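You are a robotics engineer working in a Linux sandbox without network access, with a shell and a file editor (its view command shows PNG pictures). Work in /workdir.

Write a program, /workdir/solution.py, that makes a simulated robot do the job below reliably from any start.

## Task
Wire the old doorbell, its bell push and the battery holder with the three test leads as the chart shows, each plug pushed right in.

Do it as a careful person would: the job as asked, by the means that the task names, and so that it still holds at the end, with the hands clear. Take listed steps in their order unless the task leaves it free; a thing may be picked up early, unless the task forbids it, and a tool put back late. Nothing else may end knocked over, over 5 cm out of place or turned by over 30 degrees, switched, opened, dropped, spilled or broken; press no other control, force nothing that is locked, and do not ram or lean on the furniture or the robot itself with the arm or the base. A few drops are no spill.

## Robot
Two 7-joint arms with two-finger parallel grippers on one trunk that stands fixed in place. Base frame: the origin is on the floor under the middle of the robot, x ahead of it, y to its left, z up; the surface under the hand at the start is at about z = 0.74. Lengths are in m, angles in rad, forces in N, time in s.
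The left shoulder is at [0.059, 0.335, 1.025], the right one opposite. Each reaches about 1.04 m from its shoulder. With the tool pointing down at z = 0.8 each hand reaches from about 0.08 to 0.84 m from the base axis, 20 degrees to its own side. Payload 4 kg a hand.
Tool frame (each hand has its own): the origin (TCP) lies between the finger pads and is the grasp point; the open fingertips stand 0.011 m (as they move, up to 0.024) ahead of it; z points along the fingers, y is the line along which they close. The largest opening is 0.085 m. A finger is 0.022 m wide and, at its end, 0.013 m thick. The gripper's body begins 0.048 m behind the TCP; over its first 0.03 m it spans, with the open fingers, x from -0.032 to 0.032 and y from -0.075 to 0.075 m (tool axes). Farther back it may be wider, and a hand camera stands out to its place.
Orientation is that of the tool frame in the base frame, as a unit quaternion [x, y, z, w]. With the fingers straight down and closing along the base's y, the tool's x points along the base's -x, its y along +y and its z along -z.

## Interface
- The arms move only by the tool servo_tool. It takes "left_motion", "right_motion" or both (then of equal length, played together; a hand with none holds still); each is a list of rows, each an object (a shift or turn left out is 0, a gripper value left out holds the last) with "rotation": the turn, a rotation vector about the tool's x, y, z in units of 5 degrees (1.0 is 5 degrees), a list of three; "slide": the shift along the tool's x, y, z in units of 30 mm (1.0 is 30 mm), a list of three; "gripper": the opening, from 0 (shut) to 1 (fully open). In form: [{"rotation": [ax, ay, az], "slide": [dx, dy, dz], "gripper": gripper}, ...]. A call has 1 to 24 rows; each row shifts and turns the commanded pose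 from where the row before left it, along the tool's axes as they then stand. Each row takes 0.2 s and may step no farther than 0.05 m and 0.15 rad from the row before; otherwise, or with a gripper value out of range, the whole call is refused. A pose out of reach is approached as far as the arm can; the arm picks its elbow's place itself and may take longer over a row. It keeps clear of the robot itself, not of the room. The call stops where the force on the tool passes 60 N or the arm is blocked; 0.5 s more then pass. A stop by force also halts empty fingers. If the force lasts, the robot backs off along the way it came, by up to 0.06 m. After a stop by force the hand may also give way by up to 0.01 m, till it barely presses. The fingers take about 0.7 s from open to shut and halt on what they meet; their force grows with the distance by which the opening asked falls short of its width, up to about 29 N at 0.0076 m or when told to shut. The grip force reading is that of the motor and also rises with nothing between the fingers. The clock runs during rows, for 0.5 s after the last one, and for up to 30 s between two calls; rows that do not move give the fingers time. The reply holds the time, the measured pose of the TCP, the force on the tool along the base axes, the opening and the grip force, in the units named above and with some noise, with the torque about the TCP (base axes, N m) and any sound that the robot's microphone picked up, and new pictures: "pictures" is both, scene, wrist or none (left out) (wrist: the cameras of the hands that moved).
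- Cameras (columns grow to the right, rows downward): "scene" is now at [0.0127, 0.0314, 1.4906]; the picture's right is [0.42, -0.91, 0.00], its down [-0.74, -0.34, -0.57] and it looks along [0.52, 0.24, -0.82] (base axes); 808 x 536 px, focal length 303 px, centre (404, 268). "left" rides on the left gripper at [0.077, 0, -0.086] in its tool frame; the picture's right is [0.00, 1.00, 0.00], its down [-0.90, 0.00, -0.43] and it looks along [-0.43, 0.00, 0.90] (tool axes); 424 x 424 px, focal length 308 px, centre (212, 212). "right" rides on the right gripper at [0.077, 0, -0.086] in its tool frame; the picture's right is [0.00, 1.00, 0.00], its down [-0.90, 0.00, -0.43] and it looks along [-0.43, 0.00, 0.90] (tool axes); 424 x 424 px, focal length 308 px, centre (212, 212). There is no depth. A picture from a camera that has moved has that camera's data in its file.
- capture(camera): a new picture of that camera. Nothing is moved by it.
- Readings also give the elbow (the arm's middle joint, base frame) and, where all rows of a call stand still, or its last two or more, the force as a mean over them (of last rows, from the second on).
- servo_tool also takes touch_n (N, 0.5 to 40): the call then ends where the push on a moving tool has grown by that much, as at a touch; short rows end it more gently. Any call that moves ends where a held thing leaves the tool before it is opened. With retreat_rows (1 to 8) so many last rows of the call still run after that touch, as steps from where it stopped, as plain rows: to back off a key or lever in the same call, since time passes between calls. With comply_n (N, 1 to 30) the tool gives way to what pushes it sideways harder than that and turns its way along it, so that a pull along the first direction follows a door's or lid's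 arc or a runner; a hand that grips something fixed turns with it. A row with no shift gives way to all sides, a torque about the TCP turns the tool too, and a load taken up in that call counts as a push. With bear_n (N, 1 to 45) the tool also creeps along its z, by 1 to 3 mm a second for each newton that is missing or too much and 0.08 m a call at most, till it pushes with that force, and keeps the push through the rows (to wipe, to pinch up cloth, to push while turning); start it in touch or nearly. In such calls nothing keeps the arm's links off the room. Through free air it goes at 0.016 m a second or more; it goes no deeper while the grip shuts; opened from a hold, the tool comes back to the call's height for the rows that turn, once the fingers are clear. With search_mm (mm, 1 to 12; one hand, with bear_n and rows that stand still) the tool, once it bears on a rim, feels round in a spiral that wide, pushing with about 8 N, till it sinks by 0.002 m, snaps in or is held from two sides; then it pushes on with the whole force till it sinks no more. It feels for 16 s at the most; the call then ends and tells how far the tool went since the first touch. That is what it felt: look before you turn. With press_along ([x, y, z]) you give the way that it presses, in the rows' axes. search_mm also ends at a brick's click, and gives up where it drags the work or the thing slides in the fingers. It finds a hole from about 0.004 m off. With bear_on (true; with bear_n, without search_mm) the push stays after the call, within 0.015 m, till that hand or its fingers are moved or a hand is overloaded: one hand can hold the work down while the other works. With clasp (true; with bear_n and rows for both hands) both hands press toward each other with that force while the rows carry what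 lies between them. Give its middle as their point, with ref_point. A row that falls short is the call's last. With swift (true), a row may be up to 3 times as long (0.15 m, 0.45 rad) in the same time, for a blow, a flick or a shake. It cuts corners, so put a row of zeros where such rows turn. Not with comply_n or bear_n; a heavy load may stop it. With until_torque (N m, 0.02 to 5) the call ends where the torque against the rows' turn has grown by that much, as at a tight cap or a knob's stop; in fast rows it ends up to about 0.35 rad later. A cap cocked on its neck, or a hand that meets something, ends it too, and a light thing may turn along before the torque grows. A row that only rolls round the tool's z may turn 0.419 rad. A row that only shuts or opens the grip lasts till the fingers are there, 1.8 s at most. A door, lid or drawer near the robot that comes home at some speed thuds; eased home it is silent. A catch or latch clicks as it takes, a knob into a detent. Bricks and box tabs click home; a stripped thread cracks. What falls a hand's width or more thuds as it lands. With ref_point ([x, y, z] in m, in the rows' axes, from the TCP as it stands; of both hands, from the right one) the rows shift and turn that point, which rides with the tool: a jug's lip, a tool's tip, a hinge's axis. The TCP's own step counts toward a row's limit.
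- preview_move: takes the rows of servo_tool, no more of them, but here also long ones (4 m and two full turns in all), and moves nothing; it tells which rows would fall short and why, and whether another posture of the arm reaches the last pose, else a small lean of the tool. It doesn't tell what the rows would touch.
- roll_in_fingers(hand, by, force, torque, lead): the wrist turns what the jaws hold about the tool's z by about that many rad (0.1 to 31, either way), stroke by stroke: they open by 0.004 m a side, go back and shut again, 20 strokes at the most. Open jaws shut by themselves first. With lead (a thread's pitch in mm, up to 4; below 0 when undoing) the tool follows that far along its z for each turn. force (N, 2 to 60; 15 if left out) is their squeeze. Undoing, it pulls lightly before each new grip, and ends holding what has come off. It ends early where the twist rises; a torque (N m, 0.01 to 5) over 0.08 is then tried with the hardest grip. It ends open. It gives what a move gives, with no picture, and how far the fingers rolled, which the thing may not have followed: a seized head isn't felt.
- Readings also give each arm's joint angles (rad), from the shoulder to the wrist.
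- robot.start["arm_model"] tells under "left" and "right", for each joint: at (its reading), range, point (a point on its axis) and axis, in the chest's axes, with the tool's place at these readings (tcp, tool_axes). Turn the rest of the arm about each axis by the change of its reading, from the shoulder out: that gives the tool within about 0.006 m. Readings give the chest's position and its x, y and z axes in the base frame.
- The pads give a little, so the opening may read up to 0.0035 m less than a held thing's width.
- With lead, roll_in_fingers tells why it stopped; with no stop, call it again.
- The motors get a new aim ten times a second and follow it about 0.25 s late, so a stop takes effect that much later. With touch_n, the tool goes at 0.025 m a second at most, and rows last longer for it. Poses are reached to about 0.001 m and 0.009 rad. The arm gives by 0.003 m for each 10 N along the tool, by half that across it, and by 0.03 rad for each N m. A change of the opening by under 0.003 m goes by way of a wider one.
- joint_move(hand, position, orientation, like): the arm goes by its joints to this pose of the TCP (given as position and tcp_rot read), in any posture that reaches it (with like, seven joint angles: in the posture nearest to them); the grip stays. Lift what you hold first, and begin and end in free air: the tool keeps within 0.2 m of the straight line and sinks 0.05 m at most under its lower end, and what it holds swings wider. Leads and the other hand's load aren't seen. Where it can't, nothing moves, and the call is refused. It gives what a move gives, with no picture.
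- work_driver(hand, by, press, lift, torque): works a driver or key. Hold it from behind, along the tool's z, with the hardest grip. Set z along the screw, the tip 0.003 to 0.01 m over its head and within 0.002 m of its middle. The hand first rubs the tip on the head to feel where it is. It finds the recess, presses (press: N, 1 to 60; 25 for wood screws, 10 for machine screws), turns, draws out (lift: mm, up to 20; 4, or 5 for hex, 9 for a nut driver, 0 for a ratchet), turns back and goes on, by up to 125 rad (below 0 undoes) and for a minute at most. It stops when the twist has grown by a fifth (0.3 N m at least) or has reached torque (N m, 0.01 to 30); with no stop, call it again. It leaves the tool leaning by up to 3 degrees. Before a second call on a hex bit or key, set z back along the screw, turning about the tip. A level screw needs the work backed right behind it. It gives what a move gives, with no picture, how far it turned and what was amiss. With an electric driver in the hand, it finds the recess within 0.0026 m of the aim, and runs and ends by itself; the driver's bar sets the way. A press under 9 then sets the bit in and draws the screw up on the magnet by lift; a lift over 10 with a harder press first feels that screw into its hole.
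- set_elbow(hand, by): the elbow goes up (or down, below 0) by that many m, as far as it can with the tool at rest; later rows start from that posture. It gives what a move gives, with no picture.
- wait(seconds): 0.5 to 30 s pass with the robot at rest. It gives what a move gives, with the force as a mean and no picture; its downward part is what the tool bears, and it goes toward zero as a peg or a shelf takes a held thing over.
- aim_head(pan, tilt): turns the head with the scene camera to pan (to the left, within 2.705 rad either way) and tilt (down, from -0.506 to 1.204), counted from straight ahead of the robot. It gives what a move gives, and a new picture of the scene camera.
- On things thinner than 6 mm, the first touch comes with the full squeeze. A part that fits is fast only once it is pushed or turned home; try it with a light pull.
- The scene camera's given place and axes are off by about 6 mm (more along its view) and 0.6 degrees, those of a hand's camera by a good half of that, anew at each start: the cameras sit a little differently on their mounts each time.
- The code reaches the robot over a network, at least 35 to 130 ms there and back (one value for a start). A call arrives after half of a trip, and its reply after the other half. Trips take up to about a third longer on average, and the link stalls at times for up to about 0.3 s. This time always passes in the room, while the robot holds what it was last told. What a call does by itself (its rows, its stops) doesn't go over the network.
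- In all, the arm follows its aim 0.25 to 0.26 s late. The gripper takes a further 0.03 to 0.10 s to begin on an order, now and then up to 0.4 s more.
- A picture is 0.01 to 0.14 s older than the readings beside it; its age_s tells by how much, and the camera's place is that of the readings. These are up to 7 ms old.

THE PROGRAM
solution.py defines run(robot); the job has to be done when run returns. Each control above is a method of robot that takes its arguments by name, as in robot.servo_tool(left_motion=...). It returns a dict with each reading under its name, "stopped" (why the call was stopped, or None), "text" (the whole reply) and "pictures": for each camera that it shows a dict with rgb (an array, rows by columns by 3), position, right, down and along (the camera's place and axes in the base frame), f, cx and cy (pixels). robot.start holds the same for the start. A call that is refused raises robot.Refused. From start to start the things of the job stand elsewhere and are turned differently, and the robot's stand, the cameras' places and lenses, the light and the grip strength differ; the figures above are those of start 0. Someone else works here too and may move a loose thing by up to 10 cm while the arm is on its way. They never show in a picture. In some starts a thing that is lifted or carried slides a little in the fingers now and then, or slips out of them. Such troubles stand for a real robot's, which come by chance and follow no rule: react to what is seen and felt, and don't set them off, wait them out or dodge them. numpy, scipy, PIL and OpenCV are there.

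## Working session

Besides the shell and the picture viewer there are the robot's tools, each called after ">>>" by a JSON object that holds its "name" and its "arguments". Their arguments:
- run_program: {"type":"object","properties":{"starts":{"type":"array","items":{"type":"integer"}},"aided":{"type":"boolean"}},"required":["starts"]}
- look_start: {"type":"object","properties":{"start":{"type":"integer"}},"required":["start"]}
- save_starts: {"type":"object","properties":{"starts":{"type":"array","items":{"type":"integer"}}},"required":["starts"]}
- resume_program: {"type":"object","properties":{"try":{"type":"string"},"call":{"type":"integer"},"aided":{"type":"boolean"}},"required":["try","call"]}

Start 0 reads:
clock: 0.0
left_position: [0.506, 0.1984, 1.0287]
left_tcp_rot: [0.0, 1.0, 0.0, 0.0]
left_ft_force: [-0.5, -0.1, 0.0]
left_wrist_torque: [-0.05, 0.02, 0.0]
left_opening: 0.0851
left_gripper_force: 0.1
left_joint angles: [-0.225, 0.517, -0.84, 1.403, 0.384, 1.389, 2.524]
left_elbow: [0.2565, 0.3815, 1.393]
right_position: [0.5055, -0.1994, 1.0431]
right_tcp_rot: [0.0, 1.0, 0.0, 0.0]
right_ft_force: [0.0, 0.8, 0.4]
right_wrist_torque: [-0.03, -0.02, 0.02]
right_opening: 0.0851
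right_gripper_force: 0.0
right_joint angles: [-0.236, 0.511, -0.862, 1.372, 0.384, 1.431, 2.527]
right_elbow: [0.2545, -0.3845, 1.3942]
chest position: [-0.0001, 0.0, 1.0247]
chest axes: [[1.0, 0.0, 0.0], [0.0, 1.0, 0.0], [0.0, 0.0, 1.0]]
head pan, tilt: [0.429, 0.96]
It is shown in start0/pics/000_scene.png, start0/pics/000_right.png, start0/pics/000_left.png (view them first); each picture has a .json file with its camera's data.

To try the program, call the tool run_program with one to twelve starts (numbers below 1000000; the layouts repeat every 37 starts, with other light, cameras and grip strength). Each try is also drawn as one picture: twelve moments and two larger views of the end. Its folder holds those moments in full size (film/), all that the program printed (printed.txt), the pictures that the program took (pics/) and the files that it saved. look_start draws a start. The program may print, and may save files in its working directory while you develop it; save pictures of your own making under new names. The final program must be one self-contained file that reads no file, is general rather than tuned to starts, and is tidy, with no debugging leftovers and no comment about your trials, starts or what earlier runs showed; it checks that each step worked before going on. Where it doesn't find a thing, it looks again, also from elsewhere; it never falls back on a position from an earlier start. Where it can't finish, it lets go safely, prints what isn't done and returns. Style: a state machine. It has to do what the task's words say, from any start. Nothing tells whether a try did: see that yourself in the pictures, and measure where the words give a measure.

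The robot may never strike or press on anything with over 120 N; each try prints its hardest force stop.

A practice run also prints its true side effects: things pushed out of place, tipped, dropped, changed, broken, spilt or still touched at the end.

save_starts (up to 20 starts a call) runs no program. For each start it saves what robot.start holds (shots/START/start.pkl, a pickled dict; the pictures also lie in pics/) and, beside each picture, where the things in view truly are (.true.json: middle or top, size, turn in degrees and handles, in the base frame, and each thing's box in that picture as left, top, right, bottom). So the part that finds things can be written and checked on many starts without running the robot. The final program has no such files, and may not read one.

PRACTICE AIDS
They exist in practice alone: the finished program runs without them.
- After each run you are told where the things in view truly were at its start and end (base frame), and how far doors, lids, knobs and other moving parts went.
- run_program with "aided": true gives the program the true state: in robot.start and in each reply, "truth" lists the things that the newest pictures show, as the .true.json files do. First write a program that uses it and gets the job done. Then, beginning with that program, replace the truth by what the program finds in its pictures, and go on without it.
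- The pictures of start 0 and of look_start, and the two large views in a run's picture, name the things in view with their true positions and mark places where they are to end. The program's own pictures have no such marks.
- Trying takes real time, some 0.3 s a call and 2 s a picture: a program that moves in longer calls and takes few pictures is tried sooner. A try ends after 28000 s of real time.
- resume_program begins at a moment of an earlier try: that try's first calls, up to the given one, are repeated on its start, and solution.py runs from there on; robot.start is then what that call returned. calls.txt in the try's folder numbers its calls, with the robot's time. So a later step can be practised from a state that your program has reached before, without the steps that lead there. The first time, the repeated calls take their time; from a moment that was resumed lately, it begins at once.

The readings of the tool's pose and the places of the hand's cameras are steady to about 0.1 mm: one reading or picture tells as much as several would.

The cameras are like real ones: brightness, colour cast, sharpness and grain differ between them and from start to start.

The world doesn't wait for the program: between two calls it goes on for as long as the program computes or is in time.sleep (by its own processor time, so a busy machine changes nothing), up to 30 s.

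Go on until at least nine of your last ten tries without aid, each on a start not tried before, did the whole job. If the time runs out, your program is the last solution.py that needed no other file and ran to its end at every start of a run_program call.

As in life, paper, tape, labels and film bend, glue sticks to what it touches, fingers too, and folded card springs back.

```bash
cd /workdir; ls -laR . | head -50; cat start0/pics/*.json; nproc; free -g; python3 -c "import sys, numpy, scipy, cv2, PIL; print(sys.version, numpy.__version__, scipy.__version__, cv2.__version__, PIL.__version__)"; pip list 2>/dev/null
```

```text
.:
total 16
drwxr-xr-x  4 agent agent 4096 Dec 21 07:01 .
drwxr-xr-x 22 root  root  4096 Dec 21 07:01 ..
drwxr-xr-x  2 agent agent 4096 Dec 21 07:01 pics
drwxr-xr-x  3 agent agent 4096 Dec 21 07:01 start0

./pics:
total 8
drwxr-xr-x 2 agent agent 4096 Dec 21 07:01 .
drwxr-xr-x 4 agent agent 4096 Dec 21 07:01 ..

./start0:
total 12
drwxr-xr-x 3 agent agent 4096 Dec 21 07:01 .
drwxr-xr-x 4 agent agent 4096 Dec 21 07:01 ..
drwxr-xr-x 2 agent agent 4096 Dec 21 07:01 pics

./start0/pics:
total 964
drwxr-xr-x 2 agent agent   4096 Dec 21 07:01 .
drwxr-xr-x 3 agent agent   4096 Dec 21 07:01 ..
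-rw-r--r-- 1 agent agent    195 Jan  1  1970 000_left.json
-rw-r--r-- 1 agent agent 225480 Jan  1  1970 000_left.png
-rw-r--r-- 1 agent agent    198 Jan  1  1970 000_right.json
-rw-r--r-- 1 agent agent 205230 Jan  1  1970 000_right.png
-rw-r--r-- 1 agent agent    196 Jan  1  1970 000_scene.json
-rw-r--r-- 1 agent agent 525580 Jan  1  1970 000_scene.png
{"position": [0.4297, 0.1984, 1.1143], "right": [-0.0006, 1.0, -0.0003], "down": [0.9033, 0.0006, 0.429], "along": [0.429, -0.0001, -0.9033], "f": 308.3, "cx": 212.0, "cy": 212.0, "age_s": 0.101}{"position": [0.4296, -0.2001, 1.1298], "right": [-0.0003, 1.0, -0.0005], "down": [0.9034, 0.0006, 0.4288], "along": [0.4288, -0.0004, -0.9034], "f": 308.3, "cx": 212.0, "cy": 212.0, "age_s": 0.094}{"position": [0.0127, 0.0314, 1.4906], "right": [0.4159, -0.9094, 0.0], "down": [-0.7447, -0.3406, -0.574], "along": [0.522, 0.2387, -0.8188], "f": 303.4, "cx": 404.0, "cy": 268.0, "age_s": 0.103}2
               total        used        free      shared  buff/cache   available
Mem:               3           0           3           0           0           3
Swap:              0           0           0
3.13.15 (main, Aug  5 2026, 12:25:43) [GCC 15.3.0] 2.3.5 1.16.1 4.12.0 12.3.0
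```

View /workdir/start0/pics/000_scene.png

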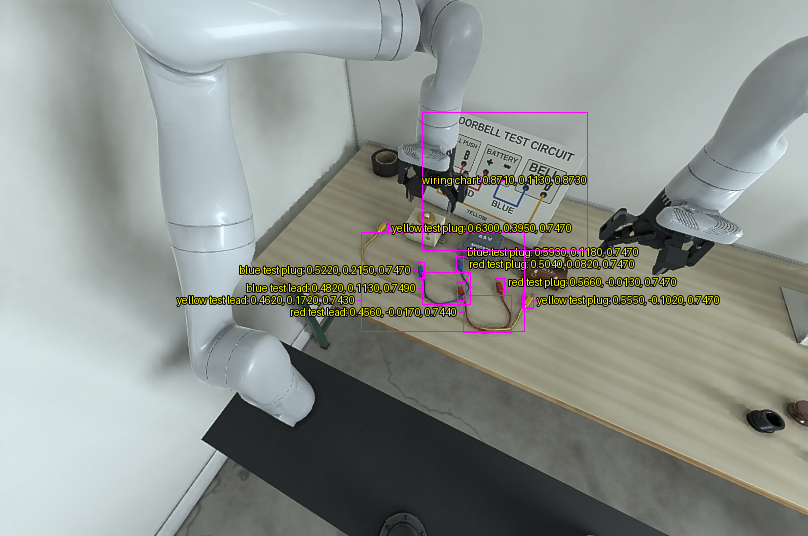

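View /workdir/start0/pics/000_left.png

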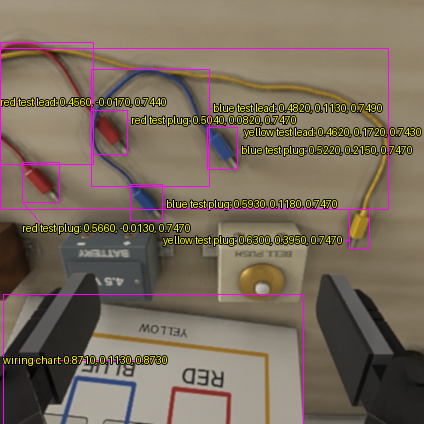

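View /workdir/start0/pics/000_right.png

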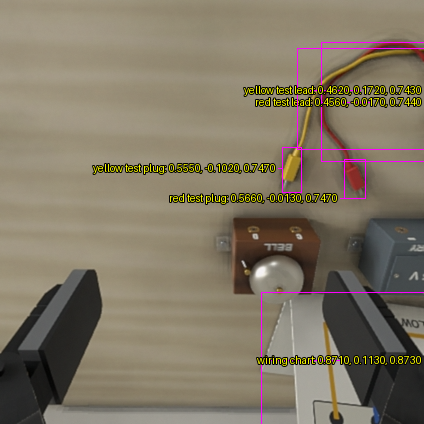

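>>> {"name": "save_starts", "arguments": {"starts": [0,1,2,3,4,5,6,7,8,9,10,11,12,13,14,15,16,17,18,19]}}

```text
shots/0: start.pkl, pics/000_scene.true.json, pics/000_right.true.json, pics/000_left.true.json
shots/1: start.pkl, pics/000_scene.true.json, pics/000_right.true.json, pics/000_left.true.json
shots/2: start.pkl, pics/000_scene.true.json, pics/000_right.true.json, pics/000_left.true.json
shots/3: start.pkl, pics/000_scene.true.json, pics/000_right.true.json, pics/000_left.true.json
shots/4: start.pkl, pics/000_scene.true.json, pics/000_right.true.json, pics/000_left.true.json
shots/5: start.pkl, pics/000_scene.true.json, pics/000_right.true.json, pics/000_left.true.json
shots/6: start.pkl, pics/000_scene.true.json, pics/000_right.true.json, pics/000_left.true.json
shots/7: start.pkl, pics/000_scene.true.json, pics/000_right.true.json, pics/000_left.true.json
shots/8: start.pkl, pics/000_scene.true.json, pics/000_right.true.json, pics/000_left.true.json
shots/9: start.pkl, pics/000_scene.true.json, pics/000_right.true.json, pics/000_left.true.json
shots/10: start.pkl, pics/000_scene.true.json, pics/000_right.true.json, pics/000_left.true.json
shots/11: start.pkl, pics/000_scene.true.json, pics/000_right.true.json, pics/000_left.true.json
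shots/12: start.pkl, pics/000_scene.true.json, pics/000_right.true.json, pics/000_left.true.json
shots/13: start.pkl, pics/000_scene.true.json, pics/000_right.true.json, pics/000_left.true.json
shots/14: start.pkl, pics/000_scene.true.json, pics/000_right.true.json, pics/000_left.true.json
shots/15: start.pkl, pics/000_scene.true.json, pics/000_right.true.json, pics/000_left.true.json
shots/16: start.pkl, pics/000_scene.true.json, pics/000_right.true.json, pics/000_left.true.json
shots/17: start.pkl, pics/000_scene.true.json, pics/000_right.true.json, pics/000_left.true.json
shots/18: start.pkl, pics/000_scene.true.json, pics/000_right.true.json, pics/000_left.true.json
shots/19: start.pkl, pics/000_scene.true.json, pics/000_right.true.json, pics/000_left.true.json
```

>>> {"name": "look_start", "arguments": {"start": 1}}

```text
clock: 0.0
left_position: [0.5094, 0.1891, 1.0403]
left_tcp_rot: [0.0, 1.0, 0.0, 0.0]
left_ft_force: [0.6, -0.8, 0.4]
left_wrist_torque: [-0.04, 0.01, -0.02]
left_opening: 0.0851
left_gripper_force: 0.2
left_joint angles: [-0.159, 0.503, -0.764, 1.356, 0.344, 1.417, 2.548]
left_elbow: [0.2557, 0.3688, 1.3957]
right_position: [0.4378, -0.1405, 1.0829]
right_tcp_rot: [0.0, 1.0, 0.0, 0.0]
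right_ft_force: [0.1, -0.2, -0.6]
right_wrist_torque: [0.04, 0.02, 0.02]
right_opening: 0.0854
right_gripper_force: 0.1
right_joint angles: [-0.021, 0.34, -0.698, 1.408, 0.218, 1.47, 2.471]
right_elbow: [0.1962, -0.3401, 1.4235]
chest position: [-0.0002, 0.0, 1.0248]
chest axes: [[1.0, -0.0002, 0.0], [0.0002, 1.0, 0.0], [0.0, 0.0, 1.0]]
head pan, tilt: [0.075, 0.887]
pictures: runs/002_start1/pics/000_scene.png, runs/002_start1/pics/000_right.png, runs/002_start1/pics/000_left.png
```

```bash
cd /workdir; ls -R shots/0; for f in shots/0/pics/*.true.json; do echo $f; python3 -m json.tool --compact $f; done; python3 - <<'E'
import pickle
d=pickle.load(open('shots/0/start.pkl','rb'))
def show(d,ind=0):
    for k,v in d.items():
        if isinstance(v,dict):
            print(' '*ind+k); show(v,ind+2)
        elif hasattr(v,'shape'): print(' '*ind+k,v.shape,v.dtype, v if v.size<10 else '')
        else: print(' '*ind+k,repr(v))
show(d)
E
```

```text
shots/0:
pics
start.pkl

shots/0/pics:
000_left.json
000_left.png
000_left.true.json
000_right.json
000_right.png
000_right.true.json
000_scene.json
000_scene.png
000_scene.true.json
shots/0/pics/000_left.true.json
{"time_s":0.0,"things":[{"name":"red test lead","centre":[0.456,-0.017,0.744],"corners":[[0.539,-0.03,0.747],[0.477,0.063,0.747],[0.409,0.009,0.746],[0.461,-0.07,0.742]],"top_z":0.747,"box":[0,42,93,164]},{"name":"red test plug","centre":[0.504,0.082,0.747],"size":[0.014,0.014,0.049],"yaw":-56.0,"tilt":90,"foot_top_z":[0.74,0.754],"box":[91,110,127,154]},{"name":"red test plug","centre":[0.566,-0.013,0.747],"size":[0.014,0.014,0.049],"yaw":-58.0,"tilt":90,"foot_top_z":[0.74,0.754],"box":[22,162,59,202]},{"name":"blue test lead","centre":[0.482,0.113,0.749],"corners":[[0.566,0.098,0.747],[0.496,0.196,0.747],[0.433,0.133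,0.747],[0.504,0.061,0.754]],"top_z":0.756,"box":[91,69,209,186]},{"name":"blue test plug","centre":[0.522,0.215,0.747],"size":[0.014,0.014,0.049],"yaw":-54.0,"tilt":90,"foot_top_z":[0.74,0.754],"box":[207,127,237,169]},{"name":"blue test plug","centre":[0.593,0.118,0.747],"size":[0.014,0.014,0.049],"yaw":-54.0,"tilt":90,"foot_top_z":[0.74,0.754],"box":[130,184,162,220]},{"name":"yellow test lead","centre":[0.462,0.172,0.743],"corners":[[0.598,0.399,0.747],[0.496,0.4,0.742],[0.442,-0.07,0.746],[0.523,-0.095,0.747]],"top_z":0.747,"box":[0,48,388,209]},{"name":"yellow test plug","centre":[0.63,0.395,0.747],"size":[0.014,0.014,0.049],"yaw":-97.0,"tilt":90,"foot_top_z":[0.74,0.754],"box":[349,209,369,248]},{"name":"yellow test plug","centre":[0.555,-0.102,0.747],"size":[0.014,0.014,0.049],"yaw":-103.0,"tilt":90,"foot_top_z":[0.74,0.754]},{"name":"wiring chart","centre":[0.871,0.113,0.873],"size":[0.42,0.193,0.265],"yaw":-99.0,"tilt":0,"foot_top_z":[0.74,1.005],"box":[3,294,303,424]}]}
shots/0/pics/000_right.true.json
{"time_s":0.0,"things":[{"name":"red test lead","centre":[0.456,-0.017,0.744],"corners":[[0.539,-0.03,0.747],[0.477,0.063,0.747],[0.409,0.009,0.746],[0.461,-0.07,0.742]],"top_z":0.747,"box":[321,42,424,161]},{"name":"red test plug","centre":[0.504,0.082,0.747],"size":[0.014,0.014,0.049],"yaw":-56.0,"tilt":90,"foot_top_z":[0.74,0.754]},{"name":"red test plug","centre":[0.566,-0.013,0.747],"size":[0.014,0.014,0.049],"yaw":-58.0,"tilt":90,"foot_top_z":[0.74,0.754],"box":[344,159,365,198]},{"name":"blue test lead","centre":[0.482,0.113,0.749],"corners":[[0.566,0.098,0.747],[0.496,0.196,0.747],[0.433,0.133,0.747],[0.504,0.061,0.754]],"top_z":0.756},{"name":"blue test plug","centre":[0.522,0.215,0.747],"size":[0.014,0.014,0.049],"yaw":-54.0,"tilt":90,"foot_top_z":[0.74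,0.754]},{"name":"blue test plug","centre":[0.593,0.118,0.747],"size":[0.014,0.014,0.049],"yaw":-54.0,"tilt":90,"foot_top_z":[0.74,0.754]},{"name":"yellow test lead","centre":[0.462,0.172,0.743],"corners":[[0.598,0.399,0.747],[0.496,0.4,0.742],[0.442,-0.07,0.746],[0.523,-0.095,0.747]],"top_z":0.747,"box":[297,48,424,149]},{"name":"yellow test plug","centre":[0.63,0.395,0.747],"size":[0.014,0.014,0.049],"yaw":-97.0,"tilt":90,"foot_top_z":[0.74,0.754]},{"name":"yellow test plug","centre":[0.555,-0.102,0.747],"size":[0.014,0.014,0.049],"yaw":-103.0,"tilt":90,"foot_top_z":[0.74,0.754],"box":[282,147,301,192]},{"name":"wiring chart","centre":[0.871,0.113,0.873],"size":[0.42,0.193,0.265],"yaw":-99.0,"tilt":0,"foot_top_z":[0.74,1.005],"box":[261,292,424,424]}]}
shots/0/pics/000_scene.true.json
{"time_s":0.0,"things":[{"name":"red test lead","centre":[0.456,-0.017,0.744],"corners":[[0.539,-0.03,0.747],[0.477,0.063,0.747],[0.409,0.009,0.746],[0.461,-0.07,0.742]],"top_z":0.747,"box":[463,295,511,332]},{"name":"red test plug","centre":[0.504,0.082,0.747],"size":[0.014,0.014,0.049],"yaw":-56.0,"tilt":90,"foot_top_z":[0.74,0.754],"box":[457,282,465,300]},{"name":"red test plug","centre":[0.566,-0.013,0.747],"size":[0.014,0.014,0.049],"yaw":-58.0,"tilt":90,"foot_top_z":[0.74,0.754],"box":[495,278,504,295]},{"name":"blue test lead","centre":[0.482,0.113,0.749],"corners":[[0.566,0.098,0.747],[0.496,0.196,0.747],[0.433,0.133,0.747],[0.504,0.061,0.754]],"top_z":0.756,"box":[422,272,470,304]},{"name":"blue test plug","centre":[0.522,0.215,0.747],"size":[0.014,0.014,0.049],"yaw":-54.0,"tilt":90,"foot_top_z":[0.74,0.754],"box":[417,262,424,278]},{"name":"blue test plug","centre":[0.593,0.118,0.747],"size":[0.014,0.014,0.049],"yaw":-54.0,"tilt":90,"foot_top_z":[0.74,0.754],"box":[456,256,463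,272]},{"name":"yellow test lead","centre":[0.462,0.172,0.743],"corners":[[0.598,0.399,0.747],[0.496,0.4,0.742],[0.442,-0.07,0.746],[0.523,-0.095,0.747]],"top_z":0.747,"box":[361,232,524,331]},{"name":"yellow test plug","centre":[0.63,0.395,0.747],"size":[0.014,0.014,0.049],"yaw":-97.0,"tilt":90,"foot_top_z":[0.74,0.754],"box":[377,221,388,233]},{"name":"yellow test plug","centre":[0.555,-0.102,0.747],"size":[0.014,0.014,0.049],"yaw":-103.0,"tilt":90,"foot_top_z":[0.74,0.754],"box":[522,293,533,308]},{"name":"wiring chart","centre":[0.871,0.113,0.873],"size":[0.42,0.193,0.265],"yaw":-99.0,"tilt":0,"foot_top_z":[0.74,1.005],"box":[422,112,587,250]}]}
stopped None
text 'clock: 0.0\nleft_position: [0.506, 0.1984, 1.0287]\nleft_tcp_rot: [0.0, 1.0, 0.0, 0.0]\nleft_ft_force: [-0.5, -0.1, 0.0]\nleft_wrist_torque: [-0.05, 0.02, 0.0]\nleft_opening: 0.0851\nleft_gripper_force: 0.1\nleft_joint angles: [-0.225, 0.517, -0.84, 1.403, 0.384, 1.389, 2.524]\nleft_elbow: [0.2565, 0.3815, 1.393]\nright_position: [0.5055, -0.1994, 1.0431]\nright_tcp_rot: [0.0, 1.0, 0.0, 0.0]\nright_ft_force: [0.0, 0.8, 0.4]\nright_wrist_torque: [-0.03, -0.02, 0.02]\nright_opening: 0.0851\nright_gripper_force: 0.0\nright_joint angles: [-0.236, 0.511, -0.862, 1.372, 0.384, 1.431, 2.527]\nright_elbow: [0.2545, -0.3845, 1.3942]\nchest position: [-0.0001, 0.0, 1.0247]\nchest axes: [[1.0, 0.0, 0.0], [0.0, 1.0, 0.0], [0.0, 0.0, 1.0]]\nhead pan, tilt: [0.429, 0.96]'
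clock 0.0
left_position [0.506, 0.1984, 1.0287]
left_tcp_rot [0.0, 1.0, 0.0, 0.0]
left_ft_force [-0.5, -0.1, 0.0]
left_wrist_torque [-0.05, 0.02, 0.0]
left_opening 0.0851
left_gripper_force 0.1
left_joint angles [-0.225, 0.517, -0.84, 1.403, 0.384, 1.389, 2.524]
left_elbow [0.2565, 0.3815, 1.393]
right_position [0.5055, -0.1994, 1.0431]
right_tcp_rot [0.0, 1.0, 0.0, 0.0]
right_ft_force [0.0, 0.8, 0.4]
right_wrist_torque [-0.03, -0.02, 0.02]
right_opening 0.0851
right_gripper_force 0.0
right_joint angles [-0.236, 0.511, -0.862, 1.372, 0.384, 1.431, 2.527]
right_elbow [0.2545, -0.3845, 1.3942]
chest position [-0.0001, 0.0, 1.0247]
chest axes [[1.0, 0.0, 0.0], [0.0, 1.0, 0.0], [0.0, 0.0, 1.0]]
head pan, tilt [0.429, 0.96]
pictures
  scene
    position (3,) float64 [0.0127 0.0314 1.4906]
    right (3,) float64 [ 0.4159 -0.9094  0.    ]
    down (3,) float64 [-0.7447 -0.3406 -0.574 ]
    along (3,) float64 [ 0.522   0.2387 -0.8188]
    f 303.4
    cx 404.0
    cy 268.0
    age_s 0.103
    rgb (536, 808, 3) uint8 
  right
    position (3,) float64 [ 0.4296 -0.2001  1.1298]
    right (3,) float64 [-3.e-04  1.e+00 -5.e-04]
    down (3,) float64 [9.034e-01 6.000e-04 4.288e-01]
    along (3,) float64 [ 4.288e-01 -4.000e-04 -9.034e-01]
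    f 308.3
    cx 212.0
    cy 212.0
    age_s 0.094
    rgb (424, 424, 3) uint8 
  left
    position (3,) float64 [0.4297 0.1984 1.1143]
    right (3,) float64 [-6.e-04  1.e+00 -3.e-04]
    down (3,) float64 [9.033e-01 6.000e-04 4.290e-01]
    along (3,) float64 [ 4.290e-01 -1.000e-04 -9.033e-01]
    f 308.3
    cx 212.0
    cy 212.0
    age_s 0.101
    rgb (424, 424, 3) uint8 
arm_model
  left
    at [-0.2248, 0.51714, -0.83985, 1.40324, 0.38362, 1.38928, 2.52392]
    range [[-3.05433, 3.05433], [-2.19911, 2.19911], [-3.05433, 3.05433], [0.03491, 2.53073], [-3.05433, 3.05433], [-2.04204, 2.04204], [-3.05433, 3.05433]]
    point [[0.06, 0.33, -0.1284], [0.0588, 0.3352, 0.0], [0.1588, 0.3646, 0.1829], [0.2571, 0.3828, 0.3681], [0.4212, 0.259, 0.3328], [0.506, 0.1985, 0.3137], [0.5059, 0.1983, 0.1462]]
    axis [[0.0, 0.0, -1.0], [-0.2229, 0.9748, 0.0], [0.482, 0.1102, 0.8692], [0.482, 0.7951, -0.3681], [0.8018, -0.5697, -0.1805], [0.5792, 0.8152, 0.0], [0.0, 0.0, -1.0]]
    slides [False, False, False, False, False, False, False]
    tcp [0.5059, 0.1983, 0.0042]
    tool_axes [[-1.0, 0.0, 0.0], [0.0, 1.0, 0.0], [0.0, 0.0, -1.0]]
  right
    at [-0.2351, 0.51173, -0.86167, 1.37096, 0.38485, 1.43082, 2.52671]
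    range [[-3.05433, 3.05433], [-2.19911, 2.19911], [-3.05433, 3.05433], [0.03491, 2.53073], [-3.05433, 3.05433], [-2.04204, 2.04204], [-3.05433, 3.05433]]
    point [[0.06, -0.33, -0.1284], [0.0588, -0.3352, 0.0], [0.1575, -0.3654, 0.1834], [0.2545, -0.3844, 0.3692], [0.42, -0.2603, 0.3425], [0.5055, -0.1997, 0.3278], [0.5055, -0.1995, 0.1603]]
    axis [[0.0, 0.0, 1.0], [0.2329, 0.9725, 0.0], [-0.4762, 0.114, -0.8719], [-0.4919, 0.7873, 0.3716], [-0.8089, -0.5712, 0.1395], [-0.5768, 0.8169, -0.0001], [-0.0001, 0.0, 1.0]]
    slides [False, False, False, False, False, False, False]
    tcp [0.5055, -0.1995, 0.0183]
    tool_axes [[-1.0, 0.0001, -0.0001], [0.0001, 1.0, 0.0], [0.0001, 0.0, -1.0]]
```

View /workdir/runs/002_start1/pics/000_scene.png

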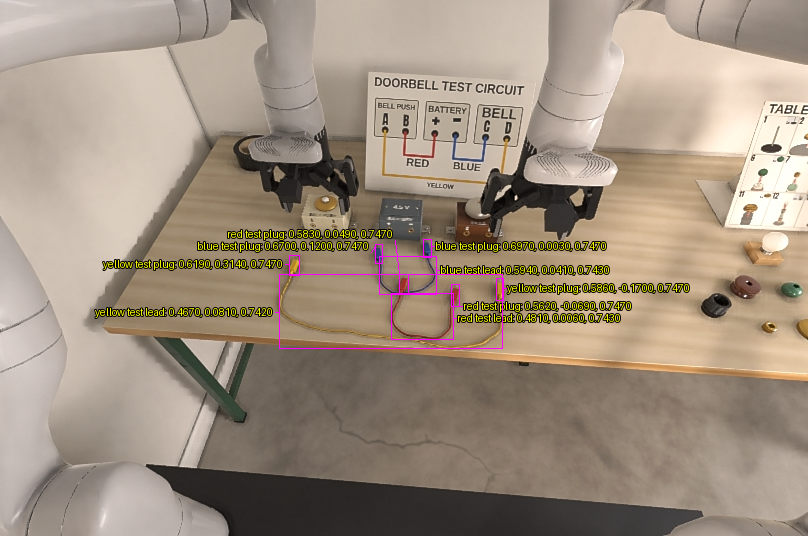

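>>> {"name": "save_starts", "arguments": {"starts": [20,21,22,23,24,25,26,27,28,29,30,31,32,33,34,35,36]}}

```text
shots/20: start.pkl, pics/000_scene.true.json, pics/000_right.true.json, pics/000_left.true.json
shots/21: start.pkl, pics/000_scene.true.json, pics/000_right.true.json, pics/000_left.true.json
shots/22: start.pkl, pics/000_scene.true.json, pics/000_right.true.json, pics/000_left.true.json
shots/23: start.pkl, pics/000_scene.true.json, pics/000_right.true.json, pics/000_left.true.json
shots/24: start.pkl, pics/000_scene.true.json, pics/000_right.true.json, pics/000_left.true.json
shots/25: start.pkl, pics/000_scene.true.json, pics/000_right.true.json, pics/000_left.true.json
shots/26: start.pkl, pics/000_scene.true.json, pics/000_right.true.json, pics/000_left.true.json
shots/27: start.pkl, pics/000_scene.true.json, pics/000_right.true.json, pics/000_left.true.json
shots/28: start.pkl, pics/000_scene.true.json, pics/000_right.true.json, pics/000_left.true.json
shots/29: start.pkl, pics/000_scene.true.json, pics/000_right.true.json, pics/000_left.true.json
shots/30: start.pkl, pics/000_scene.true.json, pics/000_right.true.json, pics/000_left.true.json
shots/31: start.pkl, pics/000_scene.true.json, pics/000_right.true.json, pics/000_left.true.json
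shots/32: start.pkl, pics/000_scene.true.json, pics/000_right.true.json, pics/000_left.true.json
shots/33: start.pkl, pics/000_scene.true.json, pics/000_right.true.json, pics/000_left.true.json
shots/34: start.pkl, pics/000_scene.true.json, pics/000_right.true.json, pics/000_left.true.json
shots/35: start.pkl, pics/000_scene.true.json, pics/000_right.true.json, pics/000_left.true.json
shots/36: start.pkl, pics/000_scene.true.json, pics/000_right.true.json, pics/000_left.true.json
```

```bash
cd /workdir; mkdir -p dev view; cat > dev/mont.py <<'E'
import sys,pickle,json,numpy as np,cv2
def crop(s):
    d=pickle.load(open(f'shots/{s}/start.pkl','rb'))
    t=json.load(open(f'shots/{s}/pics/000_scene.true.json'))
    b=np.array([x['box'] for x in t['things'] if 'box' in x and ('test' in x['name'] or 'wiring' in x['name'])])
    l,tp,r,bt=b[:,0].min(),b[:,1].min(),b[:,2].max(),b[:,3].max()
    cx,cy=(l+r)//2,(tp+bt)//2
    im=d['pictures']['scene']['rgb']
    im=cv2.copyMakeBorder(im,200,200,200,200,0)
    c=im[cy+200-150:cy+200+150,cx+200-160:cx+200+160]
    c=cv2.resize(c,None,fx=1.6,fy=1.6,interpolation=cv2.INTER_CUBIC)
    cv2.putText(c,str(s),(5,25),0,0.9,(255,0,0),2)
    return c
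ss=list(map(int,sys.argv[2:]))
ims=[crop(s) for s in ss]
while len(ims)%4: ims.append(ims[0]*0)
m=np.vstack([np.hstack(ims[i:i+4]) for i in range(0,len(ims),4)])
cv2.imwrite(sys.argv[1],m[:,:,::-1])
E
python3 dev/mont.py view/a.png 0 1 2 3 4 5 6 7 8 9 10 11
```

```text
(no output)
```

View /workdir/view/a.png

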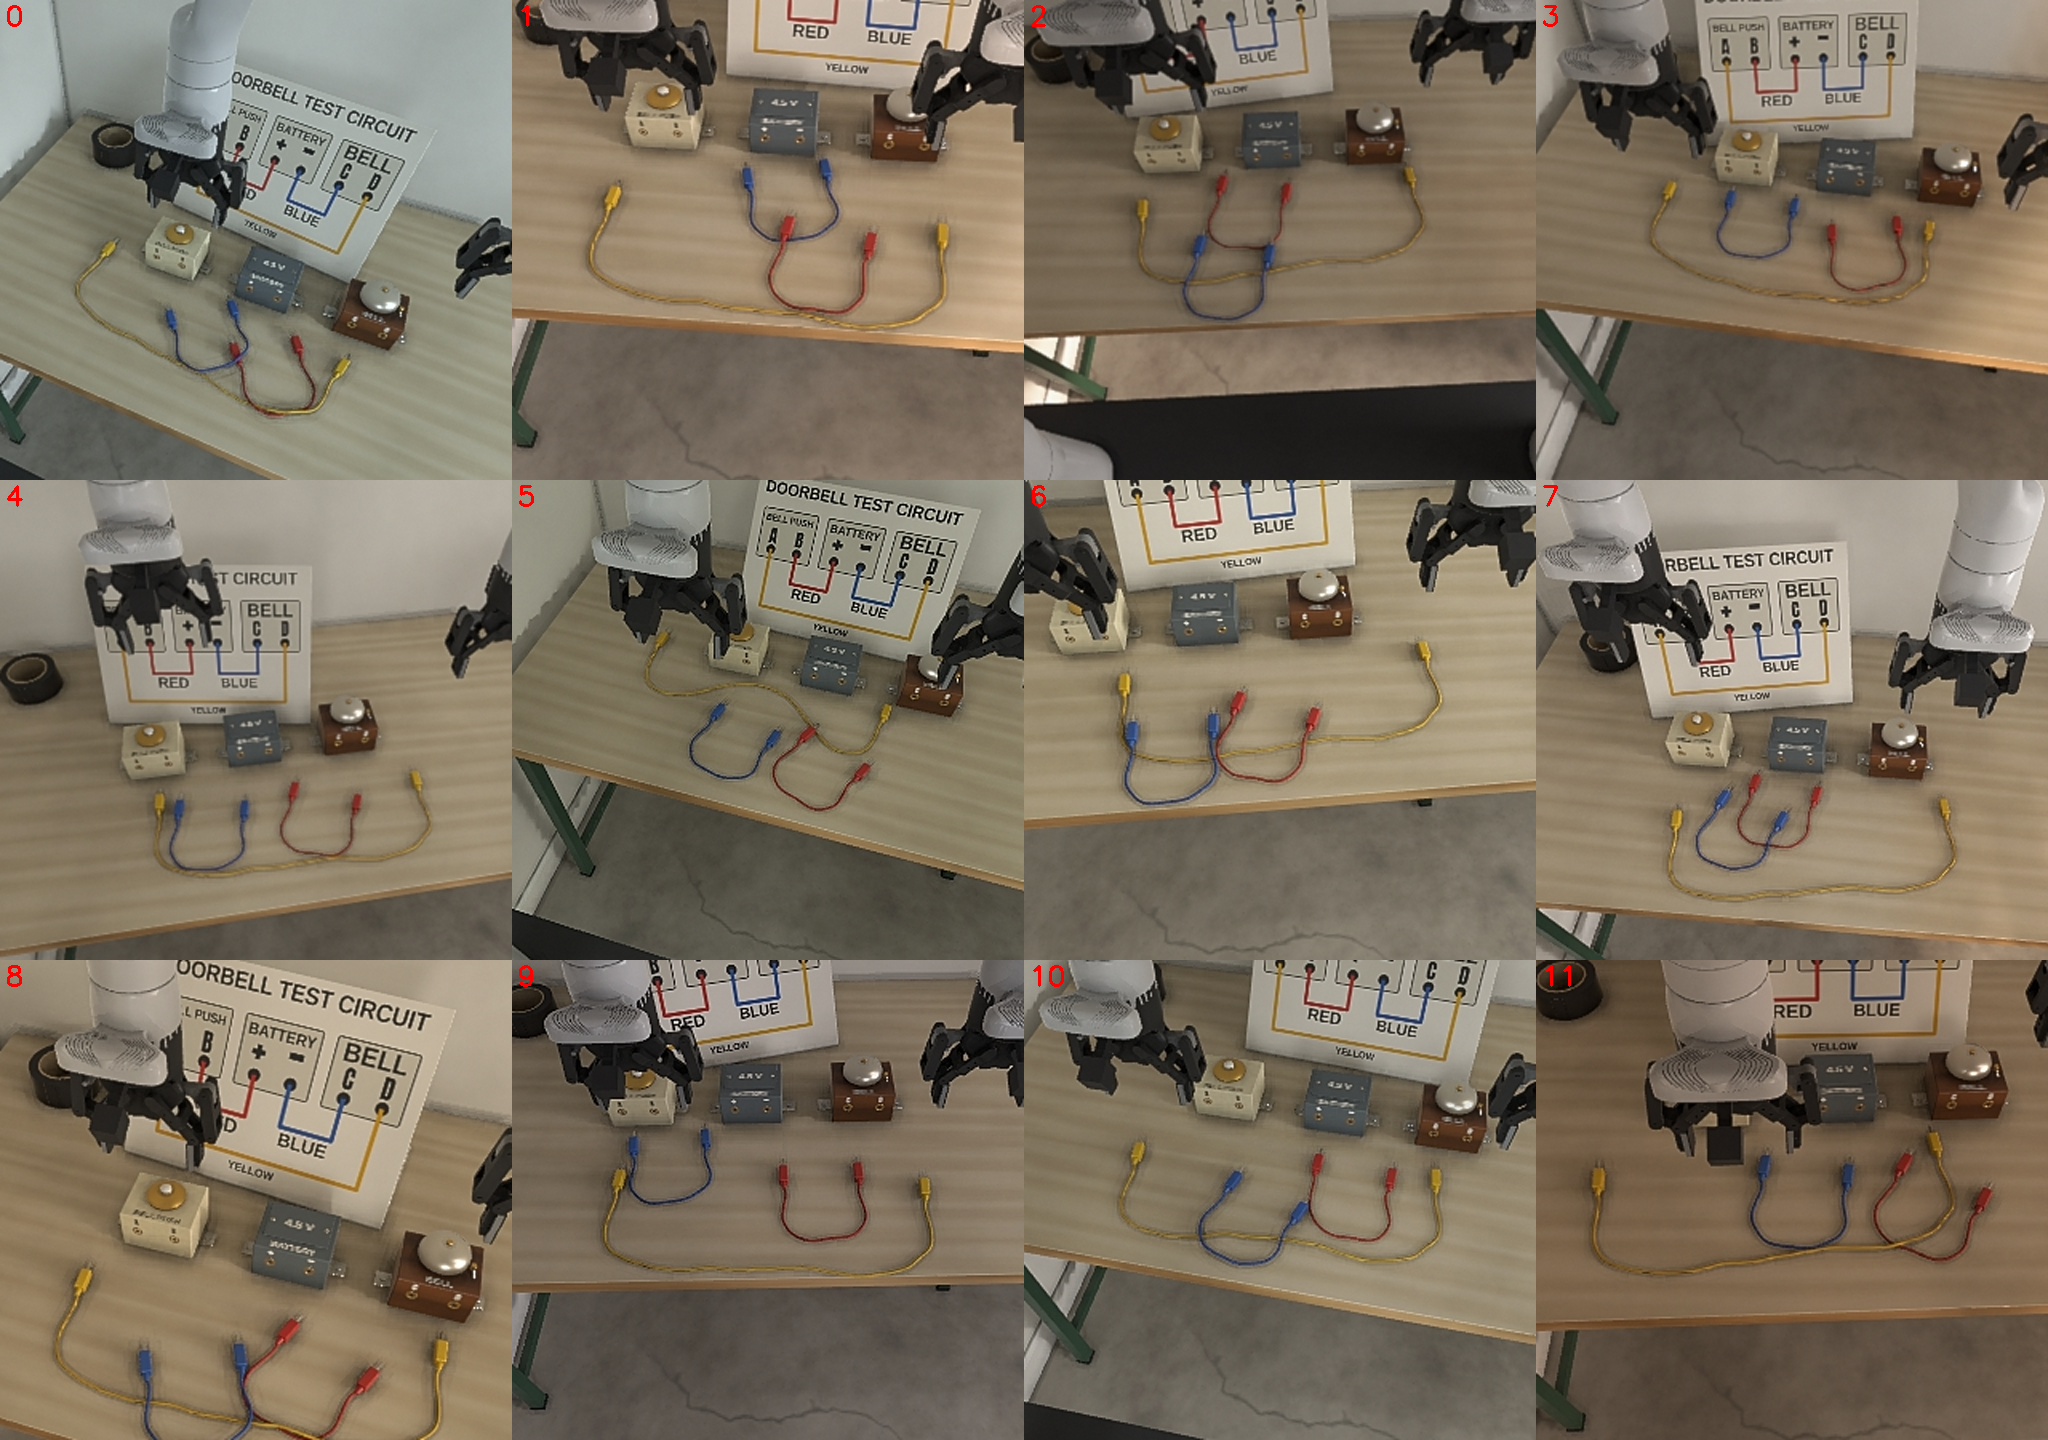

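```bash
cd /workdir; python3 dev/mont.py view/b.png 12 13 14 15 16 17 18 19 20 21 22 23;  python3 dev/mont.py view/c.png 24 25 26 27 28 29 30 31 32 33 34 35 36
python3 - <<'E'
import json,pickle
for s in range(37):
    t=json.load(open(f'shots/{s}/pics/000_scene.true.json'))
    d=pickle.load(open(f'shots/{s}/start.pkl','rb'))
    print(s,'f',d['pictures']['scene']['f'],d['pictures']['left']['f'],d['pictures']['right']['f'],d['pictures']['left']['rgb'].shape, d['chest position'], end=' ')
    for x in t['things']:
        if 'plug' in x['name']: print(x['name'][0],x['centre'],int(x['yaw']),x['tilt'],end='|')
        elif 'wiring' in x['name']: print('chart',x['centre'],x['yaw'],end='|')
        elif 'lead' not in x['name']: print(x['name'],end='|')
    print()
E
```

```text
0 f 303.4 308.3 308.3 (424, 424, 3) [-0.0001, 0.0, 1.0247] r [0.504, 0.082, 0.747] -56 90|r [0.566, -0.013, 0.747] -58 90|b [0.522, 0.215, 0.747] -54 90|b [0.593, 0.118, 0.747] -54 90|y [0.63, 0.395, 0.747] -97 90|y [0.555, -0.102, 0.747] -103 90|chart [0.871, 0.113, 0.873] -99.0|
1 f 407.8 308.3 308.3 (424, 424, 3) [-0.0002, 0.0, 1.0248] r [0.583, 0.049, 0.747] -101 90|r [0.562, -0.069, 0.747] -100 90|b [0.67, 0.12, 0.747] -77 90|b [0.697, 0.003, 0.747] -77 90|y [0.619, 0.314, 0.747] -94 90|y [0.586, -0.17, 0.747] -94 90|
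2 f 305.2 308.3 308.3 (424, 424, 3) [-0.0001, 0.0001, 1.0249] r [0.543, 0.162, 0.747] -101 90|r [0.52, 0.044, 0.747] -101 90|b [0.418, 0.192, 0.747] -101 89|b [0.394, 0.074, 0.747] -101 90|y [0.496, 0.302, 0.747] -84 90|y [0.545, -0.181, 0.747] -84 90|
3 f 336.0 308.3 308.3 (424, 424, 3) [0.0, 0.0, 1.0248] r [0.627, 0.033, 0.747] -84 90|r [0.663, -0.08, 0.747] -82 90|b [0.682, 0.226, 0.747] -91 90|b [0.679, 0.106, 0.747] -91 90|y [0.688, 0.343, 0.747] -93 90|y [0.658, -0.139, 0.747] -97 90|
4 f 302.7 308.3 308.3 (424, 424, 3) [0.0, -0.0, 1.0247] r [0.551, -0.097, 0.747] -113 90|r [0.504, -0.208, 0.747] -113 90|b [0.544, 0.119, 0.747] -100 90|b [0.523, 0.001, 0.747] -100 90|y [0.562, 0.155, 0.747] -93 90|y [0.539, -0.329, 0.747] -93 90|chart [0.839, 0.038, 0.873] -99.0|
5 f 318.7 308.3 308.3 (424, 424, 3) [-0.0001, 0.0, 1.0248] r [0.607, 0.029, 0.747] -117 90|r [0.553, -0.078, 0.747] -117 90|b [0.613, 0.204, 0.747] -106 90|b [0.58, 0.089, 0.747] -106 90|y [0.772, 0.379, 0.747] -98 90|y [0.701, -0.101, 0.747] -98 90|
6 f 379.9 308.3 308.3 (424, 424, 3) [-0.0001, 0.0001, 1.0247] r [0.599, 0.067, 0.747] -110 90|r [0.558, -0.046, 0.747] -111 89|b [0.556, 0.228, 0.747] -89 90|b [0.56, 0.108, 0.747] -90 88|y [0.651, 0.25, 0.747] -87 90|y [0.679, -0.234, 0.747] -87 90|
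7 f 304.2 308.3 308.3 (424, 424, 3) [0.0, 0.0002, 1.0246] r [0.542, 0.194, 0.747] -99 90|r [0.523, 0.075, 0.747] -99 90|b [0.502, 0.245, 0.747] -109 90|b [0.463, 0.131, 0.747] -109 88|y [0.45, 0.323, 0.747] -82 90|y [0.515, -0.158, 0.747] -82 90|chart [0.818, 0.248, 0.873] -79.0|
8 f 416.6 308.3 308.3 (424, 424, 3) [0.0002, -0.0001, 1.0248] r [0.497, 0.047, 0.747] -113 90|r [0.455, -0.065, 0.747] -115 90|b [0.397, 0.216, 0.747] -67 88|b [0.441, 0.104, 0.747] -68 89|y [0.496, 0.34, 0.747] -87 90|y [0.521, -0.144, 0.747] -89 90|chart [0.818, 0.158, 0.873] -97.0|
9 f 366.3 308.3 308.3 (424, 424, 3) [-0.0, -0.0, 1.0248] r [0.61, 0.016, 0.747] -89 90|r [0.613, -0.104, 0.747] -89 90|b [0.678, 0.268, 0.747] -83 90|b [0.692, 0.148, 0.747] -83 90|y [0.607, 0.279, 0.747] -93 90|y [0.579, -0.206, 0.747] -93 90|
10 f 360.2 308.3 308.3 (424, 424, 3) [0.0, -0.0, 1.0247] r [0.604, 0.084, 0.747] -93 90|r [0.597, -0.035, 0.747] -93 90|b [0.544, 0.207, 0.747] -108 90|b [0.506, 0.094, 0.747] -109 88|y [0.572, 0.38, 0.747] -84 90|y [0.609, -0.104, 0.747] -86 90|
11 f 395.9 308.3 308.3 (424, 424, 3) [0.0001, -0.0001, 1.0249] r [0.544, -0.17, 0.747] -122 90|r [0.481, -0.272, 0.747] -122 90|b [0.549, 0.033, 0.747] -100 90|b [0.528, -0.085, 0.747] -100 90|y [0.533, 0.268, 0.747] -84 90|y [0.58, -0.214, 0.747] -85 90|
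12 f 411.3 308.3 308.3 (424, 424, 3) [-0.0001, 0.0001, 1.0249] r [0.636, 0.082, 0.747] -85 90|r [0.646, -0.037, 0.747] -85 90|b [0.573, 0.139, 0.747] -84 90|b [0.586, 0.019, 0.747] -84 89|y [0.649, 0.299, 0.747] -102 90|y [0.547, -0.175, 0.747] -102 90|
13 f 352.4 308.3 308.3 (424, 424, 3) [-0.0001, 0.0001, 1.0247] r [0.687, -0.06, 0.747] -117 90|r [0.633, -0.167, 0.747] -117 90|b [0.599, 0.208, 0.747] -94 90|b [0.592, 0.088, 0.747] -93 90|y [0.66, 0.289, 0.747] -104 90|y [0.54, -0.181, 0.747] -104 90|
14 f 380.7 308.3 308.3 (424, 424, 3) [0.0001, 0.0, 1.0249] r [0.418, -0.098, 0.747] -81 88|r [0.437, -0.216, 0.747] -81 89|b [0.5, 0.109, 0.747] -120 90|b [0.438, 0.011, 0.747] -116 89|y [0.531, 0.206, 0.747] -93 90|y [0.505, -0.278, 0.747] -93 90|chart [0.804, -0.084, 0.873] -94.0|
15 f 354.4 308.3 308.3 (424, 424, 3) [0.0001, 0.0, 1.0246] r [0.633, -0.042, 0.747] -74 90|r [0.666, -0.158, 0.747] -74 90|b [0.626, 0.152, 0.747] -106 90|b [0.587, 0.039, 0.747] -107 90|y [0.686, 0.235, 0.747] -101 90|y [0.59, -0.241, 0.747] -102 90|
16 f 339.4 308.3 308.3 (424, 424, 3) [-0.0, -0.0002, 1.0249] r [0.581, -0.145, 0.747] -108 90|r [0.545, -0.258, 0.747] -107 88|b [0.588, 0.119, 0.747] -74 90|b [0.62, 0.004, 0.747] -74 90|y [0.588, 0.056, 0.747] -80 90|y [0.679, -0.421, 0.747] -79 90|
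17 f 418.5 308.3 308.3 (424, 424, 3) [-0.0001, -0.0003, 1.0247] r [0.599, -0.062, 0.747] -127 89|r [0.527, -0.158, 0.747] -127 90|b [0.532, 0.128, 0.747] -54 90|b [0.602, 0.03, 0.747] -54 90|y [0.597, 0.27, 0.747] -94 90|y [0.566, -0.214, 0.747] -94 90|
18 f 331.1 308.3 308.3 (424, 424, 3) [0.0001, 0.0002, 1.0247] r [0.566, -0.116, 0.747] -97 90|r [0.552, -0.236, 0.747] -97 90|b [0.584, 0.041, 0.747] -105 90|b [0.554, -0.075, 0.747] -105 90|y [0.476, 0.148, 0.747] -82 90|y [0.544, -0.333, 0.747] -82 90|chart [0.866, -0.063, 0.873] -105.0|
19 f 351.0 308.3 308.3 (424, 424, 3) [-0.0001, 0.0, 1.0247] r [0.601, -0.107, 0.747] -105 90|r [0.574, -0.221, 0.747] -104 90|b [0.653, 0.058, 0.747] -71 90|b [0.693, -0.055, 0.747] -71 90|y [0.578, 0.036, 0.747] -74 90|y [0.684, -0.438, 0.747] -77 90|
20 f 391.3 308.3 308.3 (424, 424, 3) [0.0003, -0.0001, 1.0248] r [0.468, 0.008, 0.747] -60 89|r [0.522, -0.1, 0.747] -59 90|b [0.564, 0.222, 0.747] -93 90|b [0.558, 0.102, 0.747] -93 90|y [0.562, 0.294, 0.747] -87 90|y [0.59, -0.19, 0.747] -88 90|
21 f 375.6 308.3 308.3 (424, 424, 3) [-0.0001, 0.0, 1.025] r [0.452, 0.018, 0.747] -65 90|r [0.504, -0.093, 0.747] -67 90|b [0.528, 0.116, 0.747] -90 90|b [0.528, -0.004, 0.747] -90 90|y [0.437, 0.424, 0.747] -78 90|y [0.537, -0.051, 0.747] -78 90|chart [0.802, 0.169, 0.873] -72.0|
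22 f 385.3 308.3 308.3 (424, 424, 3) [-0.0002, -0.0, 1.0247] r [0.564, -0.066, 0.747] -108 90|r [0.528, -0.181, 0.747] -108 90|b [0.555, 0.144, 0.747] -89 90|b [0.557, 0.024, 0.747] -89 90|y [0.472, 0.214, 0.747] -87 90|y [0.498, -0.27, 0.747] -87 90|
23 f 390.5 308.3 308.3 (424, 424, 3) [-0.0, -0.0001, 1.0249] r [0.644, -0.136, 0.747] -120 90|r [0.584, -0.24, 0.747] -120 90|b [0.691, 0.051, 0.747] -117 90|b [0.637, -0.056, 0.747] -117 90|y [0.631, 0.143, 0.747] -93 90|y [0.602, -0.341, 0.747] -93 90|
24 f 408.5 308.3 308.3 (424, 424, 3) [-0.0, -0.0002, 1.0249] r [0.558, 0.015, 0.747] -79 89|r [0.58, -0.105, 0.747] -80 88|b [0.632, 0.231, 0.747] -99 90|b [0.613, 0.112, 0.747] -99 90|y [0.626, 0.323, 0.747] -84 90|y [0.677, -0.16, 0.747] -84 90|
25 f 305.4 308.3 308.3 (424, 424, 3) [-0.0001, 0.0003, 1.0249] r [0.508, 0.067, 0.747] -87 90|r [0.513, -0.053, 0.747] -87 90|b [0.528, 0.216, 0.747] -62 90|b [0.584, 0.11, 0.747] -62 90|y [0.72, 0.357, 0.747] -102 90|y [0.616, -0.117, 0.747] -102 90|
26 f 387.0 308.3 308.3 (424, 424, 3) [0.0, 0.0001, 1.0248] r [0.628, 0.018, 0.747] -113 90|r [0.581, -0.092, 0.747] -113 90|b [0.537, 0.152, 0.747] -120 90|b [0.478, 0.048, 0.747] -120 90|y [0.609, 0.273, 0.747] -92 90|y [0.592, -0.212, 0.747] -92 90|chart [0.856, 0.117, 0.873] -90.0|
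27 f 345.6 308.3 308.3 (424, 424, 3) [0.0002, 0.0001, 1.0249] r [0.538, -0.005, 0.747] -131 90|r [0.463, -0.099, 0.747] -130 90|b [0.508, 0.159, 0.747] -56 90|b [0.575, 0.059, 0.747] -56 90|y [0.501, 0.111, 0.747] -87 88|y [0.528, -0.375, 0.747] -87 90|
28 f 333.4 308.3 308.3 (424, 424, 3) [-0.0001, 0.0001, 1.0246] r [0.553, 0.065, 0.747] -113 90|r [0.531, -0.045, 0.747] -112 89|b [0.522, 0.122, 0.747] -76 90|b [0.549, 0.004, 0.747] -77 90|y [0.73, 0.263, 0.747] -104 90|y [0.616, -0.209, 0.747] -103 90|
29 f 322.2 308.3 308.3 (424, 424, 3) [-0.0, 0.0001, 1.0249] r [0.56, 0.007, 0.747] -112 90|r [0.514, -0.104, 0.747] -112 90|b [0.534, 0.166, 0.747] -89 90|b [0.503, 0.018, 0.752] -106 92|y [0.574, 0.286, 0.747] -93 90|y [0.549, -0.198, 0.747] -93 90|
30 f 347.3 308.3 308.3 (424, 424, 3) [0.0, 0.0002, 1.0247] r [0.494, -0.024, 0.747] -74 90|r [0.527, -0.14, 0.747] -74 90|b [0.463, 0.134, 0.747] -73 90|b [0.498, 0.019, 0.747] -73 90|y [0.544, 0.132, 0.747] -87 90|y [0.574, -0.352, 0.747] -86 90|chart [0.865, 0.142, 0.873] -97.0|
31 f 314.6 308.3 308.3 (424, 424, 3) [-0.0001, 0.0001, 1.0247] r [0.614, 0.175, 0.747] -117 90|r [0.56, 0.068, 0.747] -117 90|b [0.548, 0.256, 0.747] -106 90|b [0.512, 0.148, 0.747] -102 89|y [0.596, 0.341, 0.747] -89 90|y [0.61, -0.144, 0.747] -88 90|
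32 f 346.2 308.3 308.3 (424, 424, 3) [-0.0001, -0.0001, 1.0247] r [0.426, 0.061, 0.747] -94 90|r [0.415, -0.056, 0.747] -95 90|b [0.466, 0.211, 0.747] -66 90|b [0.514, 0.101, 0.747] -66 90|y [0.489, 0.269, 0.747] -93 90|y [0.46, -0.215, 0.747] -94 90|chart [0.81, 0.092, 0.873] -101.0|
33 f 311.0 308.3 308.3 (424, 424, 3) [0.0, 0.0001, 1.0248] r [0.571, 0.066, 0.747] -113 90|r [0.524, -0.044, 0.747] -113 90|b [0.508, 0.219, 0.747] -117 90|b [0.453, 0.112, 0.747] -117 90|y [0.454, 0.389, 0.747] -79 90|y [0.543, -0.087, 0.747] -79 90|
34 f 314.5 308.3 308.3 (424, 424, 3) [-0.0, -0.0, 1.0249] r [0.637, 0.098, 0.747] -101 90|r [0.614, -0.019, 0.747] -101 90|b [0.618, 0.168, 0.747] -116 90|b [0.564, 0.06, 0.747] -117 88|y [0.574, 0.36, 0.747] -94 90|y [0.538, -0.124, 0.747] -94 90|
35 f 344.6 308.3 308.3 (424, 424, 3) [0.0003, 0.0001, 1.0248] r [0.55, 0.045, 0.747] -107 90|r [0.514, -0.069, 0.747] -107 90|b [0.497, 0.137, 0.747] -112 90|b [0.437, 0.031, 0.748] -113 87|y [0.484, 0.219, 0.747] -78 90|y [0.604, -0.25, 0.747] -77 90|
36 f 364.9 308.3 308.3 (424, 424, 3) [-0.0, -0.0001, 1.0248] r [0.538, -0.1, 0.747] -82 89|r [0.551, -0.22, 0.747] -82 90|b [0.666, 0.086, 0.747] -122 90|b [0.603, -0.016, 0.747] -122 90|y [0.665, 0.328, 0.747] -99 90|y [0.593, -0.151, 0.747] -99 90|
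```

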